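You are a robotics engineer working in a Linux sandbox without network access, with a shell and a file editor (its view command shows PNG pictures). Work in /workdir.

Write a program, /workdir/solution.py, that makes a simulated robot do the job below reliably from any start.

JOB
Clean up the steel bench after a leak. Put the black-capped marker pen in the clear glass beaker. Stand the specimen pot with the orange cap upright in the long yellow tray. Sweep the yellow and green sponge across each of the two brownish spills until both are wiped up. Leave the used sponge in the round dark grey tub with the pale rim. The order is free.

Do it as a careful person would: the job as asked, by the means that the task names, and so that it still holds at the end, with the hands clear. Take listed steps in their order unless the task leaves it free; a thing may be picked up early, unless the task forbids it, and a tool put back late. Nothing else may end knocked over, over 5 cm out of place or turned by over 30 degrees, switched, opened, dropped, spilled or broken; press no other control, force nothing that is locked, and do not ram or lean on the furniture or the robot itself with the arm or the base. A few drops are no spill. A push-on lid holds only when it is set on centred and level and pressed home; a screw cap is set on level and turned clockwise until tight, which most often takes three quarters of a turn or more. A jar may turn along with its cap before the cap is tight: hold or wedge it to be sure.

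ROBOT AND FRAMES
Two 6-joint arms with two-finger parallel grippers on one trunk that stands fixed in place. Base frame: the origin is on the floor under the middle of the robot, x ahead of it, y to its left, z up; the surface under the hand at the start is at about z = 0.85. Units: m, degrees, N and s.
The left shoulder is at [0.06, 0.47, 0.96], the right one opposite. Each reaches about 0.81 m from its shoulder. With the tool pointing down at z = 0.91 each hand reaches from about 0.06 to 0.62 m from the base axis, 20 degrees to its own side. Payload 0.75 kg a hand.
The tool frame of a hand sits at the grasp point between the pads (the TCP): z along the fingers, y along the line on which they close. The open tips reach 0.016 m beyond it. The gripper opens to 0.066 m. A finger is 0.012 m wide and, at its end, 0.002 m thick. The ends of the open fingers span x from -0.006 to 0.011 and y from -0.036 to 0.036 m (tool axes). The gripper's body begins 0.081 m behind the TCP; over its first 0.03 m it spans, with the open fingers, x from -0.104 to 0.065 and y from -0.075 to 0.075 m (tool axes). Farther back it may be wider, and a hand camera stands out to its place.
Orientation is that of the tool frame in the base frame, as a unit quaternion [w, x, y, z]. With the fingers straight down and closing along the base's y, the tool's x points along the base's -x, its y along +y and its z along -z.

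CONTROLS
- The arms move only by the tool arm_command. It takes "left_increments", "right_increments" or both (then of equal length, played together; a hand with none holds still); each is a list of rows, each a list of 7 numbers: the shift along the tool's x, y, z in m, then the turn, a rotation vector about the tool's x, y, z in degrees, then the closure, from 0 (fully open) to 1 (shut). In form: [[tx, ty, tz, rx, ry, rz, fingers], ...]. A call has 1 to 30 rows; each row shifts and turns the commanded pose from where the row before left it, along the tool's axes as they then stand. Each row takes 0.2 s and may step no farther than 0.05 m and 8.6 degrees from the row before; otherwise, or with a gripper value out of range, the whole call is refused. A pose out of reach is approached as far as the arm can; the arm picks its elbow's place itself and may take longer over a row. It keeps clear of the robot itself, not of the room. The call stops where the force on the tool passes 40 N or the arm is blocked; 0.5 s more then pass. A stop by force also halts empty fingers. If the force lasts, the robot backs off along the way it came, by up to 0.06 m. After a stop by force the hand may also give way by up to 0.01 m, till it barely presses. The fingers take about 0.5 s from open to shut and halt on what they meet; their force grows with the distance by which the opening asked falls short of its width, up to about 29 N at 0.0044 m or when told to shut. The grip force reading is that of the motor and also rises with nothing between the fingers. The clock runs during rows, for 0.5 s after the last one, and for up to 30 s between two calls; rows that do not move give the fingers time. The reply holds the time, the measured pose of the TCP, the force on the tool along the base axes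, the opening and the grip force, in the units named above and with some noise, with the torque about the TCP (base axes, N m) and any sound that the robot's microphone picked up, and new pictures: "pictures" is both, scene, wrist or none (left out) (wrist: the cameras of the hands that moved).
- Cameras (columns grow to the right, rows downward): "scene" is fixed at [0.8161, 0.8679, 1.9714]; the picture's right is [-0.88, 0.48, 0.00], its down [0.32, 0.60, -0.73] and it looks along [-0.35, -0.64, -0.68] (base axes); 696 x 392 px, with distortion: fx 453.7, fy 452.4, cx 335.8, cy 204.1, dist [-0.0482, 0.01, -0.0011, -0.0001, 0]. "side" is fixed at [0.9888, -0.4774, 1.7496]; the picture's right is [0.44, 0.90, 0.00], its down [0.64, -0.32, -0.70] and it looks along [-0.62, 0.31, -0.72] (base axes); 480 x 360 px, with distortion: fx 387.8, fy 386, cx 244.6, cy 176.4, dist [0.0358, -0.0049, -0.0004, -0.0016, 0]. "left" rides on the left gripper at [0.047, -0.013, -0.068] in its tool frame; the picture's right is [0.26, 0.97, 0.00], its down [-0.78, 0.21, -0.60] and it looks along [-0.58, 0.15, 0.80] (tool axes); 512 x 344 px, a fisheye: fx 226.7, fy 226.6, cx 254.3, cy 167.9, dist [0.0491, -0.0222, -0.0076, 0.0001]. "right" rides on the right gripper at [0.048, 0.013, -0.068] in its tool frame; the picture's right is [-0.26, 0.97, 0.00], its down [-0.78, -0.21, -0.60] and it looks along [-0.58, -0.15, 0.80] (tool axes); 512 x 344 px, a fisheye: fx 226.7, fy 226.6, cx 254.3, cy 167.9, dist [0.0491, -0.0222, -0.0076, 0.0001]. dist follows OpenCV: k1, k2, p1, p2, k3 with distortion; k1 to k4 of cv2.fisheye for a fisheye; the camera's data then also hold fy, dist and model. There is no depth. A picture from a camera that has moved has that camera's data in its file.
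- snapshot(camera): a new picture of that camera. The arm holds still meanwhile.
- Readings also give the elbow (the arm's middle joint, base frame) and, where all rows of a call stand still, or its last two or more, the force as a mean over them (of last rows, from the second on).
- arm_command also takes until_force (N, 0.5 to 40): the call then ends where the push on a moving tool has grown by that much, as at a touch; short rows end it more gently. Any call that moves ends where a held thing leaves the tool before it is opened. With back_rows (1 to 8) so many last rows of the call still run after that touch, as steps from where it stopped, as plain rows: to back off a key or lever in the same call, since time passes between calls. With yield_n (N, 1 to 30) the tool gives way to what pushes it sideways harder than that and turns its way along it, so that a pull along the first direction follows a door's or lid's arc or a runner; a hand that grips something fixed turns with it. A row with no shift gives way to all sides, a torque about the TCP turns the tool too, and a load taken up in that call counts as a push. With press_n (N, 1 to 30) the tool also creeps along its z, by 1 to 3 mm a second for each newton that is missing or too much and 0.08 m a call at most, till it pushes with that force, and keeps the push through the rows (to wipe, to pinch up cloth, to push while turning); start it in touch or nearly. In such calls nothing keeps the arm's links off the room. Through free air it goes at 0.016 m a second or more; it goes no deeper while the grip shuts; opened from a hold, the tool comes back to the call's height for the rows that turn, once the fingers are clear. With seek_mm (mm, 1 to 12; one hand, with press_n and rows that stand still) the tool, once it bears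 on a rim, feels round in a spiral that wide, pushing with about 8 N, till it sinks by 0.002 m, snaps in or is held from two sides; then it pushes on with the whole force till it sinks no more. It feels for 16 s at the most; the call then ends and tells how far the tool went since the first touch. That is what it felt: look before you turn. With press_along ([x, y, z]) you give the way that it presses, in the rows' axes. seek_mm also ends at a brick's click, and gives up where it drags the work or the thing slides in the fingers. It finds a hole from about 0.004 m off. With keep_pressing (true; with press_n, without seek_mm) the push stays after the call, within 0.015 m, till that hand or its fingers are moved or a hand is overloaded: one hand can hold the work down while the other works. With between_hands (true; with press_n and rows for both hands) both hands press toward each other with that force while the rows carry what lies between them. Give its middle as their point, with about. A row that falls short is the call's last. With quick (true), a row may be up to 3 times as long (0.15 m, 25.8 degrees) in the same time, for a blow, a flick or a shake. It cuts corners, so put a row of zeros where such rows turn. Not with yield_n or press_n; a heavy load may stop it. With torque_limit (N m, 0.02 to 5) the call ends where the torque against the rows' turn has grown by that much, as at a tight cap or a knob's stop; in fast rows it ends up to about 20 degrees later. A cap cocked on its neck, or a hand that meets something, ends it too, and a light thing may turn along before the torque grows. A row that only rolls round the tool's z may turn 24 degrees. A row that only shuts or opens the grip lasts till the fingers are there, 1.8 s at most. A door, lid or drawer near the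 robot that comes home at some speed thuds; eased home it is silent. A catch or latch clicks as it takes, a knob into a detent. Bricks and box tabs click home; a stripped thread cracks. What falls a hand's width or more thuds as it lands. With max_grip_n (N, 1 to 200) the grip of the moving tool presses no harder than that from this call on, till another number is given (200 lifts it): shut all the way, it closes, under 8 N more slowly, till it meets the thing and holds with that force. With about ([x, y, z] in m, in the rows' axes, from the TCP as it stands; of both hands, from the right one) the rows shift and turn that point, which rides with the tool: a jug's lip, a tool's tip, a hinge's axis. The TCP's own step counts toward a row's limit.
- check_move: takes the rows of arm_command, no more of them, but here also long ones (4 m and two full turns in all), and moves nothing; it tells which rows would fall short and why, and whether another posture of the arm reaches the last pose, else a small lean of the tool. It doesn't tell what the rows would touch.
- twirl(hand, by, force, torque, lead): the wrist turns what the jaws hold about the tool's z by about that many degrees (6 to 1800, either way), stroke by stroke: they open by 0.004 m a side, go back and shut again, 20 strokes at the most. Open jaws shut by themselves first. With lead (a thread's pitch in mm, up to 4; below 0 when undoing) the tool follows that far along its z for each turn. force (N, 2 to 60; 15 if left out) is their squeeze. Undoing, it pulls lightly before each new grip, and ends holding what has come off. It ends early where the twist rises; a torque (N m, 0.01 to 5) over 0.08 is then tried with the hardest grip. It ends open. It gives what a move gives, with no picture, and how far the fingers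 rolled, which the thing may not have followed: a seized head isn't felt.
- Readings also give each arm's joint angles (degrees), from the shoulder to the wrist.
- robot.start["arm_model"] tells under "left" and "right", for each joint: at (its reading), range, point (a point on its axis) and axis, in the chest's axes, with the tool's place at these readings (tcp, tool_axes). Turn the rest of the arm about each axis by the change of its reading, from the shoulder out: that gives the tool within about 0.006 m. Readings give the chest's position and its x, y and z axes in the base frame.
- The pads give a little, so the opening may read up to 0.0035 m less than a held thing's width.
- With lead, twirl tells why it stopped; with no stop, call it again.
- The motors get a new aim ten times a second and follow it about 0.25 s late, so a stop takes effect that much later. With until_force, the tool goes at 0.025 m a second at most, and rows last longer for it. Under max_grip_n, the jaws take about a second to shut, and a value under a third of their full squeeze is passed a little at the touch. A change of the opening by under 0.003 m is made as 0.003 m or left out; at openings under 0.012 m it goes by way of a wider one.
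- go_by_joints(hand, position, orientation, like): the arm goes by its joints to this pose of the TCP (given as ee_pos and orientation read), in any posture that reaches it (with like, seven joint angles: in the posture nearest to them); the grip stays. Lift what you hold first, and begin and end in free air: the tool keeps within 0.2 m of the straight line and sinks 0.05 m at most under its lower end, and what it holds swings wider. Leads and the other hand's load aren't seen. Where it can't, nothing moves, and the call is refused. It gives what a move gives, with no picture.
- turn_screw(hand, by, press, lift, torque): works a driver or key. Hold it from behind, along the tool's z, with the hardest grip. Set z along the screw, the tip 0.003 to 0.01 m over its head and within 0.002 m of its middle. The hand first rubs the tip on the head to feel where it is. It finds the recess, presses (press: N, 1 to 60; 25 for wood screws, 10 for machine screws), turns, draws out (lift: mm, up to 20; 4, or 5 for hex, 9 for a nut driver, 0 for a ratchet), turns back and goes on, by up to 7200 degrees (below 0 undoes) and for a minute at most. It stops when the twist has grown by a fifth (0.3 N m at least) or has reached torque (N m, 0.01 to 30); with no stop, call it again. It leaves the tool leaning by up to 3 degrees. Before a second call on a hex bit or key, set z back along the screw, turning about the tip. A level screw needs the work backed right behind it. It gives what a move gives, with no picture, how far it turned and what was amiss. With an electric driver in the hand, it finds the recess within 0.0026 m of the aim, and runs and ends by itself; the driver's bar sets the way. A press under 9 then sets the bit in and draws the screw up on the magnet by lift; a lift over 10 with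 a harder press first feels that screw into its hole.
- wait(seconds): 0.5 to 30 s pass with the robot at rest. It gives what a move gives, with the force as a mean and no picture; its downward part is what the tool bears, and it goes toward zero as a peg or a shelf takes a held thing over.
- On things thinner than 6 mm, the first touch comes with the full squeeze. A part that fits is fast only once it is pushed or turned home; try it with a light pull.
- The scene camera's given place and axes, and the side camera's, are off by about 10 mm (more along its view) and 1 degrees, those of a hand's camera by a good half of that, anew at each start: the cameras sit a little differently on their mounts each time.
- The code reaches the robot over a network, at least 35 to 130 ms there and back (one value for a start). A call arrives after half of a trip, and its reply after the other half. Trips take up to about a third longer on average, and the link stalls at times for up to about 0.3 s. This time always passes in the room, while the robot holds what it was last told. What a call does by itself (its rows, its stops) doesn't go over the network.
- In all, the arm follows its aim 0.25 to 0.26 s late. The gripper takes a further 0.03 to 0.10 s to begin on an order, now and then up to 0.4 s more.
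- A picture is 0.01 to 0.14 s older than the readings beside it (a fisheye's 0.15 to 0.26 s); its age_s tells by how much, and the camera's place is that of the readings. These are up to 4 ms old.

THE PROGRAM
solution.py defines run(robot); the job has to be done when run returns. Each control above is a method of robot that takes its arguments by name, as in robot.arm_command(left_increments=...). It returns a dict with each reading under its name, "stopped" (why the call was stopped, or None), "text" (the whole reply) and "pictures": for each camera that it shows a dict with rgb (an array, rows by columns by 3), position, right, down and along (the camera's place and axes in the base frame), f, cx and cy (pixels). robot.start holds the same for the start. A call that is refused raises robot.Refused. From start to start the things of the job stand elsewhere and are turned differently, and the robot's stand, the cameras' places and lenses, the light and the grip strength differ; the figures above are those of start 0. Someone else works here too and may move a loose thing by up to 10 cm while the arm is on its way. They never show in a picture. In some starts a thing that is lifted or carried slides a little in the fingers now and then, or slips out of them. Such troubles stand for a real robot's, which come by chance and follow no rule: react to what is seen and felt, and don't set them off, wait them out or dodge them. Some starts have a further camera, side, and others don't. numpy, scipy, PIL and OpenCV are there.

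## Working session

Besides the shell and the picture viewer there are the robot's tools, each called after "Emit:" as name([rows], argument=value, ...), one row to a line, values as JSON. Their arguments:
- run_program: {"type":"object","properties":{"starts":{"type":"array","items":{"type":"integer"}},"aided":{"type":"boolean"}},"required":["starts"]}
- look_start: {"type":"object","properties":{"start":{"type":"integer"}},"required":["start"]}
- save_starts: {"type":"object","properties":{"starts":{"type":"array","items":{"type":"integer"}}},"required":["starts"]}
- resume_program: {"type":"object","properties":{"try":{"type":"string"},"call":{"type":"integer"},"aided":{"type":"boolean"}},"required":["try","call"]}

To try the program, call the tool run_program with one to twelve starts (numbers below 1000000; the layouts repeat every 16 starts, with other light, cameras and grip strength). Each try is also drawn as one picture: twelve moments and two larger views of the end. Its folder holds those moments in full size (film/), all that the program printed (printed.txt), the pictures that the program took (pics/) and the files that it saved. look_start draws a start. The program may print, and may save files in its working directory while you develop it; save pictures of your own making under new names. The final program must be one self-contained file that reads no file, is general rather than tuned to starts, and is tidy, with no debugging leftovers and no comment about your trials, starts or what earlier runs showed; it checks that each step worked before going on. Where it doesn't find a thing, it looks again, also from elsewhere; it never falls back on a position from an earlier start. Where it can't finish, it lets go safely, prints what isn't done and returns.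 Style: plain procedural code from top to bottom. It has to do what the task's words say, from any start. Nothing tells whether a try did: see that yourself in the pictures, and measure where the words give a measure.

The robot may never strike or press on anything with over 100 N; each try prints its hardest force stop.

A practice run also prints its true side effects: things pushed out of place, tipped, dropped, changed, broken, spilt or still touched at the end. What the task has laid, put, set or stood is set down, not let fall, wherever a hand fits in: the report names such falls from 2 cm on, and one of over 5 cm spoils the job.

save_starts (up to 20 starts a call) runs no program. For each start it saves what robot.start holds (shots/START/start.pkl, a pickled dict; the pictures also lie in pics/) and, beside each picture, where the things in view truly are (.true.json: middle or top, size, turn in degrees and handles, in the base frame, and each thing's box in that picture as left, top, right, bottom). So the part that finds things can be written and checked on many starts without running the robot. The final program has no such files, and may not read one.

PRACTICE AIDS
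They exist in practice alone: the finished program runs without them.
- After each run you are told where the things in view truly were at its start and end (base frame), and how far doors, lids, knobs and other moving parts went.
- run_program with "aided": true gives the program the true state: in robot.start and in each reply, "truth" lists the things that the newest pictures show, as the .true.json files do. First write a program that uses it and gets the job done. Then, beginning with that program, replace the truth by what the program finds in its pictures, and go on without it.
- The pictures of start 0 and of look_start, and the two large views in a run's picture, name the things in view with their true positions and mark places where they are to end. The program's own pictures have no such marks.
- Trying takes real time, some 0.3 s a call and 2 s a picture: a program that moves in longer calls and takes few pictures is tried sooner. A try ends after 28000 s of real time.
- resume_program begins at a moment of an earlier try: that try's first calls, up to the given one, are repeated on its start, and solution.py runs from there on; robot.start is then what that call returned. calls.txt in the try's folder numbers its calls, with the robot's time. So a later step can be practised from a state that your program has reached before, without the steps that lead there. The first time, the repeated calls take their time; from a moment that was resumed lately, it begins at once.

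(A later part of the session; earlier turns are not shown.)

```bash
cd /workdir && sed -n 1460,1910p solution.py
```

```text
    known = {}

    def cost(hand, held):
        key = hand, tuple(np.round(held['centre'], 3) + 0), tuple(np.round(held['axes'][:, 0], 2) + 0)
        if key not in known:
            known[key] = use(hand, held)
        return known[key]
    return cost


def free_spots(name, hand):
    """Clear places on the bench that lie handy for this hand and near to the thing."""
    form = 'pot' if name == 'pot' else world[name]['form']
    back = max(world['rack']['centre'][0] - 0.11, world['front'] + 0.01)
    points = grid(np.arange(world['front'], back, 0.03), np.arange(-0.3, 0.5, 0.03), [HEIGHT[form]])
    gaps = np.min([footprint_gap(points, b) for b in obstacles([name])]
                  + [np.linalg.norm(points[:, None, :2] - spill['left'][::9], axis=-1).min(1, initial=1) + 0.02
                     for spill in world['spills']], 0)
    hands = hand, nearest_hand(world[name]['centre'])
    reaches = [np.linalg.norm((points - SHOULDER[h])[:, :2], axis=1) for h in hands]
    costs = np.maximum(0.12 - gaps, 0) + sum(np.maximum(r - 0.52, 0) + np.maximum(0.3 - r, 0) for r in reaches)
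    costs += 0.1 * np.linalg.norm(points - world[name]['centre'], axis=1)
    turns = (0, -35, 35, 90) if form in SYMMETRY else (0,)
    best = [points[i] for i in np.argsort(costs) if gaps[i] > 0.07][:10]
    return [resting(form, point, bearing(point - SHOULDER[hand]) + t) for point in best for t in turns]


def spots_for(hand, name, use):
    """Free spots on the bench, each with the cost of taking the thing from there."""
    return [(min([cost for cost, _ in rated(hand, possible_grasps(hand, name, spot), use)], default=np.inf), spot)
            for spot in free_spots(name, hand)]


def best_relay(hand, name, use, limit):
    """The cheapest way, under the limit, to move a thing to a spot from which this hand takes it well. Or None."""
    possible, relay = {carrier: possible_grasps(carrier, name, world[name], True) for carrier in HANDS}, None
    for after, spot in sorted(spots_for(hand, name, use), key=lambda option: option[0]):
        laying = remembered(lambda h, held: min(cost for cost, _ in bench_poses(h, held, spot)))
        for carrier in HANDS:
            first = rated(carrier, [option for option in possible[carrier] if option[0] + after < limit], laying)
            if first and first[0][0] + after < limit:
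                limit, relay = first[0][0] + after, (carrier, first, spot)
    return relay


def shove_path(thing, option):
    """Two poses to look from, then the shut fingertips go down beside the thing and push it along one of its axes."""
    way, axes = along(thing['yaw'] + option['way']), tool_axes(option['heading'], option['lean'])
    over = thing['centre'] + (BENCH - HEIGHT[thing['form']] + 0.06) * UP - TIP * axes[:, 2], axes
    touch = over[0] + (GRIP[thing['form']]['shape'] @ along(option['way'])).min() * way
    beside, beyond = (touch - option['gap'] * way, axes), (touch + option['length'] * way, axes)
    return [shifted(over, back=0.06), over, beside, shifted(beside, up=-0.06), shifted(beyond, up=-0.06), beyond]


def shove_options(hand, name):
    """Ways to push a thing over clear bench to where it can be taken."""
    thing, blocks, options = world[name], obstacles([name]), []
    outline = thing['centre'] + GRIP[thing['form']]['shape'] @ turn(2, thing['yaw']).T
    for way, length in product((0, 90, 180, 270), (0.045, 0.07, 0.095)):
        shift = length * along(thing['yaw'] + way)
        gaps = [min(footprint_gap(outline + t * shift, b).min() for b in blocks) for t in np.linspace(0, 1, 5)]
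        moved = dict(thing, centre=thing['centre'] + shift)
        if min(gaps) < min(gaps[0] - 0.006, 0.01) or moved['centre'][0] < world['front'] - 0.01:
            continue
        after = min([cost for h in HANDS for cost, _, _ in possible_grasps(h, name, moved, True)], default=np.inf)
        for gap, heading, lean in product((0.018, 0.034), range(0, 360, 30), (0, 20, 36)) if after < np.inf else ():
            option = {'way': way, 'length': length, 'gap': gap, 'heading': heading, 'lean': lean}
            path = shove_path(thing, option)
            if min(clearance(hand, path[:2], blocks), clearance(hand, path[2:4], obstacles(), 0.0)) > 0.006:
                options.append((after + 20 * length + strain(hand, path, blocks, 0.0), path[0], option))
    return [option for option in options if option[0] < np.inf]


def shove(name):
    """Push a thing out of a place that is too tight for the open fingers. Tells whether there was a way."""
    options = {hand: shove_options(hand, name) for hand in HANDS}
    hand = min(options, key=lambda hand: min([option[0] for option in options[hand]], default=np.inf))
    if not options[hand]:
        return False
    option = go_to_best(hand, options[hand])
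    path = home_in(hand, name, lambda thing: shove_path(thing, option))
    world[name]['lost'] = True
    set_fingers(hand, 0.0, 10)
    move_through(hand, [path[2], shifted(path[3], up=0.016)])
    lower(hand, shifted(path[3], up=-0.01))
    start = shifted(tcp(hand), up=0.003)
    end = start[0] + path[4][0] - path[3][0], start[1]
    move_through(hand, [start, end])
    move_through(hand, [(0.8 * end[0] + 0.2 * start[0], end[1]), path[5]])
    world[name]['centre'] = world[name]['centre'] + option['length'] * along(world[name]['yaw'] + option['way'])
    set_fingers(hand, OPEN)
    return True


def take(hand, name, use):
    """Have a thing in this hand, in a hold that suits its use, and return that hold.

    If the thing lies badly for that, either hand first carries or pushes it to a better spot.
    """
    use, other = remembered(use), holder(name)
    if any(rig[h]['held'] for h in HANDS if h != other):
        raise Trouble('a hand is still full')
    if other == hand and use(hand, rig[hand]['held']) < 25:
        return rig[hand]['held']
    if other:
        put_on_bench(other, spots_for(hand, name, use))
    for moves_left in (3, 2, 1, 0):
        direct = rated(hand, possible_grasps(hand, name, locate(name)), use)
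        cost = direct[0][0] if direct else np.inf
        relay = best_relay(hand, name, use, cost - 6) if moves_left and cost > 8 else None
        if relay:
            carrier, first, spot = relay
            pick(carrier, name, first)
            put_on_bench(carrier, [(0, spot)])
        elif direct:
            break
        elif not (moves_left and name != 'pot' and shove(name)):
            world[name]['lost'] = True
            raise Trouble('no way to take the %s' % name)
    pick(hand, name, direct)
    return rig[hand]['held']


# ---------------------------------------------------------------- the pot into the tray

def tray_path(held, tray, option):
    """Two poses to look from, and the pose at which the pot stands in the tray."""
    centre = tray['centre'] + option['shift'] * along(tray['yaw']) + (HEIGHT['pot'] + 0.004 - HEIGHT['tray']) * UP
    rest = pose_with(held, centre, tray['yaw'] + option['turn'], lean_for(held['axes'][:, 2]))
    return [shifted(rest, up=0.04, back=0.06), shifted(rest, up=0.044), rest]


def tray_options(hand, held):
    """The hand stands a little askew to the tray, so that its camera sees both long edges past the pot."""
    blocks, options = obstacles(['pot', 'tray']), []
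    if not -8 < lean_for(held['axes'][:, 2]) < 52:
        return [(np.inf, None, None)]
    for shift in (-0.06, -0.03, 0.0, 0.03, 0.06):
        for t in range(0, 360, 20):
            option = {'shift': shift, 'turn': t}
            path = tray_path(held, world['tray'], option)
            cost = strain(hand, path, blocks, OPEN, load_points(held))
            options.append((cost + 20 * abs(shift) + abs(abs(wrap(t, 180)) - 40) / 20, path[0], option))
    return options


def stand_pot_in_tray():
    hand = nearest_hand(locate('tray')['centre'])
    held = take(hand, 'pot', lambda h, held: min(option[0] for option in tray_options(h, held)))
    option = go_to_best(hand, tray_options(hand, held))
    path = home_in(hand, 'tray', lambda tray: tray_path(held, tray, option))
    if lower(hand, shifted(path[2], up=0.022)):
        raise Trouble('the pot met the rim of the tray')
    set_down(hand, path[2])
    let_go(hand)
    move_through(hand, [shifted(tcp(hand), back=0.09)])


def within_tray(pot):
    inside = block(world['tray']['centre'], 0, 0, (0.117, 0.0275), world['tray']['yaw'])
    return pot['form'] == 'pot' and footprint_gap(pot['centre'], inside) < -0.005


def pot_is_in_tray():
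    if holder('pot') or 'tray' not in world or apart(locate('pot'), world['tray']) > 0.17:
        return False
    if confirmed('tray', lambda pic: refresh(pic, 'pot') and within_tray(world['pot'])):
        return True
    world['pot']['lost'] = True
    return False


# ---------------------------------------------------------------- the pen into the beaker

def beaker_path(held, beaker, option):
    """Two poses to look from, then the pen's low end just inside the beaker, then on its floor."""
    down = held['axes'][:, 0] * np.sign(held['axes'][:, 0] @ (held['centre'] - [0, 0, 0.01]))
    end = dict(held, centre=held['centre'] + 0.0675 * down)
    lean = lean_for(-down) + option['tilt']
    foot = 0.044 * np.tan(np.radians(option['tilt'])) * along(option['heading']) - 0.087 * UP
    return [pose_with(end, beaker['centre'] + offset, option['heading'], lean)
            for offset in (0.045 * UP, 0.018 * UP, -0.012 * UP, foot)]


def beaker_options(hand, held):
    blocks, options = obstacles(['pen', 'beaker']), []
    if np.linalg.norm(held['centre']) < 0.035:
        return [(np.inf, None, None)]
    for heading in range(0, 360, 15):
        for tilt in (0, 8, 16):
            option = {'heading': heading, 'tilt': tilt}
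            path = beaker_path(held, world['beaker'], option)
            cost = strain(hand, path + [shifted(path[-1], back=0.07)], blocks) + abs(tilt - 8) / 8
            options.append((cost, path[0], option))
    return options


def put_pen_in_beaker():
    hand = nearest_hand(locate('beaker')['centre'])
    held = take(hand, 'pen', lambda h, held: min(option[0] for option in beaker_options(h, held)))
    option = go_to_best(hand, beaker_options(hand, held))
    path = home_in(hand, 'beaker', lambda beaker: beaker_path(held, beaker, option))
    if lower(hand, path[2]):
        raise Trouble('the pen met the rim of the beaker')
    set_down(hand, path[3])
    let_go(hand)
    world['pen']['lost'] = True
    move_through(hand, [shifted(tcp(hand), back=0.07), shifted(tcp(hand), back=0.07, up=0.07)])


def pen_shows_in_beaker(pic):
    """The pen leans on the rim or stands on its end, either way up."""
    for tilt, yaw in product((-62, 118, -88, 92), range(0, 360, 45)):
        centre = world['beaker']['centre'] + 0.011 * along(yaw) - 0.025 * UP
        fit = fit_outline(pic, colour_score(pic, 'dark'), pen_outline, centre, turn(2, yaw) @ turn(1, tilt),
                          [0.008, 0.008, 0.004, 8, 8, 8], (16, 9, 6, 3, 2), 0.18)
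        if fit['support'] > 0.7 and fit['in_view'] > 0.5 and looks_like_pen(pic, fit):
            return True
    return False


def pen_is_in_beaker():
    return is_inside('pen', 'beaker', pen_shows_in_beaker)


# ---------------------------------------------------------------- wiping

def clear_arc(hand, held, radius, bearings, twist):
    """The longest run of poses that carries the sponge round the shoulder over these bearings, clear of the things."""
    lean, blocks, load = lean_for(held['axes'][:, 2]), obstacles(['sponge']), load_points(held)
    runs = [[]]
    for angle in np.arange(bearings.min() - 1.5 / radius, bearings.max() + 2 / radius, 0.5 / radius):
        centre = np.r_[(SHOULDER[hand] + radius * along(angle))[:2], HEIGHT[held['form']]]
        pose = pose_with(held, centre, angle + twist, lean)
        if clearance(hand, [pose, shifted(pose, up=0.035)], blocks, GRIP[held['form']]['shut'], load) > 0.012:
            runs[-1].append(pose)
        else:
            runs.append([])
    return max(runs, key=len)


def swept(held, arc, points):
    """Which of the points the middle part of the sponge passes over."""
    under = [(points - (place + axes @ held['centre'])[:2]) @ (axes @ held['axes'])[:2, :2] for place, axes in arc]
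    return (np.abs(under) < [0.036, 0.015]).all(-1).any(0)


def strokes(hand, held, points):
    """Arcs side by side that cover the points, and their cost. The hand turns for what it can't get at otherwise."""
    arcs, total, count = [], 0.0, len(points)
    for twist in (0, -40, 40, -80, 80):
        offsets = points - SHOULDER[hand][:2]
        radii, wiped = np.linalg.norm(offsets, axis=1), np.zeros(len(points), bool)
        width = 0.035 - 0.02 * abs(twist) / 80
        half = max(np.ptp(radii) / 2 - 0.6 * width, 0.008)
        for radius in (radii.min() + radii.max()) / 2 + np.linspace(-half, half, 2 + int(half / width)):
            arc = clear_arc(hand, held, radius, bearing(offsets.T), twist)
            if len(arc) > 2 and swept(held, arc, points).any():
                arcs.append(arc)
                total += min(strain(hand, arc[:1], []), 8) + abs(twist) / 40
                wiped |= swept(held, arc, points)
        points = points[~wiped]
        if not len(points):
            break
    return arcs, total + 40 * len(points) / count


def wipe(hand, points):
    """Press the sponge lightly on the bench and sweep it to and fro along each arc."""
    for arc in strokes(hand, rig[hand]['held'], points)[0]:
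        above = shifted(arc[0], up=0.03)
        if way_to(hand, above)[1] < 0.003:
            continue
        go(hand, above)
        set_down(hand, arc[0])
        depth = tcp(hand)[0][2] - arc[0][0][2] - 0.004
        poses = [shifted(pose, up=depth) for pose in arc[:-1:2] + arc[-1:]]
        for stroke in (poses, poses[-2::-1], poses[1:], poses[-2::-1]):
            move(hand, stroke, pressing=True)
        move_through(hand, [shifted(poses[0], up=0.035)])


def remains(hand, spill):
    """The points at which pictures from different sides still show something of a spill."""
    points = np.column_stack([spill, np.full(len(spill), BENCH)])[::5]
    unseen, left, pics = np.ones(len(points), bool), [spill[:0]], []
    for count in range(5):
        pic = look_at(hand, points if count < 2 else points[unseen], 0.15, pics)
        pics.append(pic)
        left += [patch['points'] for patch in stains(pic, 0.3, 0.00002)
                 if np.linalg.norm(spill - patch['middle'], axis=1).min() < 0.03]
        glare = pic['rgb'].min(-1) > max(0.97 * pic['rgb'].max(), 200)
        unseen &= sample(np.float32(pic['hidden'] | glare), project(pic, points)[None], 1)[0] > 0
        if count and unseen.mean() < 0.03:
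            break
    return np.vstack(left)


def wiping_hand(spill):
    """The arm nearer to the spill; after two passes, the arm nearer to what is left of it."""
    return nearest_hand(spill['points' if spill['passes'] < 2 else 'left'].mean(0))


def wipe_spills():
    """One pass over what is left of each spill, the left one first."""
    spills = sorted([spill for spill in world['spills'] if len(spill['left'])], key=lambda spill: -spill['left'][0, 1])
    shares = {hand: [spill for spill in spills if wiping_hand(spill) == hand] for hand in HANDS}
    for hand, mine in shares.items():
        if mine:
            take(hand, 'sponge', lambda h, held: sum(strokes(h, held, spill['left'][::3])[1] for spill in mine))
        for spill in mine:
            spill['passes'] += 1
            wipe(hand, spill['left'])
            spill['left'] = remains(hand, spill['points'])


def spills_are_wiped():
    return len(world['spills']) == 2 and not any(len(spill['left']) for spill in world['spills'])


# ---------------------------------------------------------------- the sponge into the tub

def tub_path(tub, heading):
    """Two poses to look from, then the lowest pose in the tub's mouth at which the hand still clears its rim."""
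    return [(tub['centre'] + 0.008 * along(heading) + up * UP, tool_axes(heading, 0)) for up in (0.09, 0.06, -0.07)]


def tub_options(hand):
    blocks, options = obstacles(['sponge', 'tub']), []
    for heading in range(0, 360, 15):
        path = tub_path(world['tub'], heading)
        cost = strain(hand, path, blocks) + abs(wrap(heading - bearing(path[0][0] - SHOULDER[hand]))) / 90
        options.append((cost, path[0], heading))
    return options


def leave_sponge_in_tub():
    hand = nearest_hand(locate('tub')['centre'])
    take(hand, 'sponge', lambda h, held: 0.0)
    heading = go_to_best(hand, tub_options(hand))
    path = home_in(hand, 'tub', lambda tub: tub_path(tub, heading))
    if lower(hand, shifted(path[2], up=0.02), slack=0.002):
        raise missed('tub')
    lower(hand, path[2])
    shed_sponge(hand)
    world['sponge']['lost'] = True
    move_through(hand, [path[0]])


def sponge_lies_in_tub(pic):
    """Green or yellow shows on the tub's floor, and not between the fingers."""
    score = np.maximum(colour_score(pic, 'green'), colour_score(pic, 'yellow')) > 0.5
    mouth = covered(pic, world['tub']['centre'] + TUB_MOUTH, 0)
    return (score & mouth).sum() > 0.03 * mouth.sum() and score.mean() < 0.12


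def sponge_is_in_tub():
    return is_inside('sponge', 'tub', sponge_lies_in_tub)


# ---------------------------------------------------------------- the job

def look_round():
    pics = survey(THINGS)
    world['spills'] = find_spills(pics)
    world['front'] = min([world[name]['centre'][0] for name in THINGS if name in world], default=0.3) + 0.02


def all_is_seen():
    return all(name in world for name in THINGS) and len(world['spills']) == 2


def back_off():
    """After trouble: open a hand that has lost its load, and lift both hands clear."""
    for hand in HANDS:
        if rig[hand]['held'] and not grips(hand):
            name = rig[hand]['held']['name']
            let_go(hand)
            world[name]['lost'] = True
        place, axes = tcp(hand)
        if place[2] < 1.05:
            polar = to_polar(hand, (place, axes))
            low = within_reach(hand, polar + [0, 0, 0.05, 0, 0])
            high = within_reach(hand, polar + [0, 0, max(0.1, 1.03 - place[2]), 0, 0])
            follow(hand, swing(hand, [polar, low, high]))


def attempt(is_done, step, tries=6):
    """Repeat a step until its check holds. After trouble, or a picture that can't be fitted, back off first."""
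    for count in range(tries + 1):
        try:
            if is_done():
                return True
            if count < tries:
                step()
        except (Trouble, ValueError, cv2.error) as trouble:
            print('Trouble:', trouble)
            rig['shunned'].append(rig['chosen'])
            back_off()
    return False


def hands_are_empty():
    return not any(rig[hand]['held'] for hand in HANDS)


def empty_hands():
    for hand in HANDS:
        if rig[hand]['held']:
            spots = free_spots(rig[hand]['held']['name'], hand)
            put_on_bench(hand, [(0.1 * rank, spot) for rank, spot in enumerate(spots)])


def hands_are_parked():
    return all(np.linalg.norm(tcp(hand)[0] - PARK[hand][0]) < 0.03 for hand in HANDS)


def park_hands():
    for hand in HANDS:
        go(hand, PARK[hand])


def run(robot):
    rig.update(robot=robot, reply=robot.start, shunned=[], handled=set(), chosen=PARK['left'], surveys=0)
    for hand in HANDS:
        rig[hand] = {'lag': np.array([0, -0.3, -0.2, 0, -0.4, 0]), 'closure': 0.0, 'held': None,
                     'mount': (np.zeros(3), np.eye(3)), 'measured': False}
    world.clear()
    world['spills'] = []
    attempt(all_is_seen, look_round, 3)

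    steps = [('standing the pot in the tray', pot_is_in_tray, stand_pot_in_tray),
             ('putting the pen in the beaker', pen_is_in_beaker, put_pen_in_beaker),
             ('wiping up the spills', spills_are_wiped, wipe_spills),
             ('leaving the sponge in the tub', sponge_is_in_tub, leave_sponge_in_tub)]
    if 'sponge' in world and 'beaker' in world and apart(world['sponge'], world['beaker']) < 0.18:
        steps.append(steps.pop(1))     # sticking out of the beaker, the pen would bar the way to the sponge
    done = {words: False for words, _, _ in steps}

    # The second round checks everything once more and redoes what is amiss. Until then the sponge waits for the wiping.
    for last_round in (False, True) if 'rack' in world else ():
        for words, is_done, step in steps:
            if last_round or step is not leave_sponge_in_tub or spills_are_wiped():
                done[words] = attempt(is_done, step)
            if not done[words]:
                attempt(hands_are_empty, empty_hands, 3)
    done['putting down what the hands hold'] = attempt(hands_are_empty, empty_hands, 3)
    done['drawing the hands clear'] = attempt(hands_are_parked, park_hands, 3)
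    for words in done:
        if not done[words]:
            print('Not done:', words)
```

```bash
cd /workdir && cat raw.py; ls runs/050_start116/pics | grep png | tr '\n' ' '; grep -n -i -E "left the tool|stopped" runs/050_start116/calls.txt | head -20; head -5 runs/050_start116/calls.txt
```

```text
"""raw.py RUN from to [step] [cols] [scale]: the program's pictures between two times"""
import sys,glob,cv2,numpy as np,os,json,pickle
def files(run):
    T=[float(l.split()[1]) for l in open('runs/%s/calls.txt'%run) if 'snapshot' in l]
    F=sorted((int(os.path.basename(f).split('_')[0]),f) for f in glob.glob('runs/%s/pics/*.png'%run))
    F=[f for f in F if f[0]]
    assert len(F)==len(T),(len(F),len(T))
    return [(n,f,t) for (n,f),t in zip(F,T)]
if __name__=='__main__':
    run,a,b=sys.argv[1],float(sys.argv[2]),float(sys.argv[3])
    step=int(sys.argv[4]) if len(sys.argv)>4 else 1
    cols=int(sys.argv[5]) if len(sys.argv)>5 else 6
    sc=float(sys.argv[6]) if len(sys.argv)>6 else 0.62
    ims=[]
    for n,f,t in files(run):
        if a<=t<=b and ('left' in f or 'right' in f):
            im=cv2.resize(cv2.imread(f),None,fx=sc,fy=sc,interpolation=cv2.INTER_AREA)
            cv2.putText(im,'%d t%.0f'%(n,t),(3,14),0,0.5,(0,0,255),2); ims.append(im)
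    ims=ims[::step]
    while len(ims)%cols: ims.append(ims[0]*0)
    cv2.imwrite('v/a.png',np.vstack([np.hstack(ims[i:i+cols]) for i in range(0,len(ims),cols)]))
000_left.png 000_right.png 000_scene.png 000_side.png 004_right.png 008_right.png 011_right.png 016_left.png 020_left.png 023_left.png 027_left.png 030_left.png 033_scene.png 035_side.png 041_left.png 044_left.png 050_left.png 057_left.png 060_left.png 066_left.png 070_left.png 097_left.png 102_left.png 106_left.png 110_left.png 121_left.png 140_left.png 143_left.png 161_left.png 164_left.png 166_scene.png 168_side.png 173_left.png 176_left.png 188_left.png 193_left.png 196_left.png 199_left.png 224_left.png 230_left.png 235_left.png 238_left.png 241_left.png 245_left.png 248_left.png 253_left.png 268_left.png 275_right.png 279_right.png 282_right.png 285_right.png 288_right.png 291_right.png 294_right.png 300_right.png 331_right.png 334_right.png 459_right.png 462_right.png 465_right.png 468_right.png 473_right.png 476_right.png 481_right.png 494_right.png 497_right.png 499_scene.png 501_side.png 505_right.png 508_right.png 511_right.png 563_right.png 566_right.png 568_left.png 573_left.png 575_left.png 577_right.png 1 1.0 s arm_command
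2 3.6 s arm_command
3 4.7 s wait
4 4.7 s snapshot
5 7.0 s arm_command
```

```bash
cd /workdir && grep -n snapshot runs/050_start116/calls.txt | awk '{printf "%s@%s ", $1,$2}'; python3 raw.py 050_start116 505 620 1 4 0.9; cp v/a.png v/b.png; python3 raw.py 050_start116 125 235 1 4 0.9
```

```text
4:4@4.7 7:7@8.1 10:10@10.8 14:14@18.9 17:17@21.7 20:20@24.6 23:23@27.6 26:26@30.8 28:28@32.1 30:30@33.3 34:34@57.5 37:37@61.3 42:42@68.6 47:47@80.3 50:50@83.3 55:55@89.5 58:58@93.6 81:81@115.3 85:85@125.2 89:89@130.1 92:92@133.1 102:102@143.5 118:118@166.7 121:121@170.2 137:137@189.0 140:140@193.9 142:142@195.1 144:144@196.3 148:148@206.8 151:151@210.3 162:162@221.4 166:166@232.0 169:169@234.5 172:172@238.7 195:195@261.5 200:200@275.9 205:205@280.5 208:208@282.9 211:211@284.9 214:214@287.2 217:217@289.4 222:222@294.0 236:236@308.0 242:242@323.0 246:246@327.0 249:249@329.5 252:252@332.0 255:255@334.0 258:258@336.2 261:261@338.5 266:266@343.3 295:295@383.8 298:298@389.9 418:418@506.8 421:421@509.4 424:424@511.9 427:427@514.3 431:431@521.8 434:434@524.6 439:439@528.5 452:452@541.2 455:455@544.3 457:457@545.5 459:459@546.7 463:463@553.8 466:466@556.8 469:469@559.1 520:520@600.1 523:523@602.7 525:525@604.2 529:529@610.2 531:531@611.9 533:533@614.0 
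```

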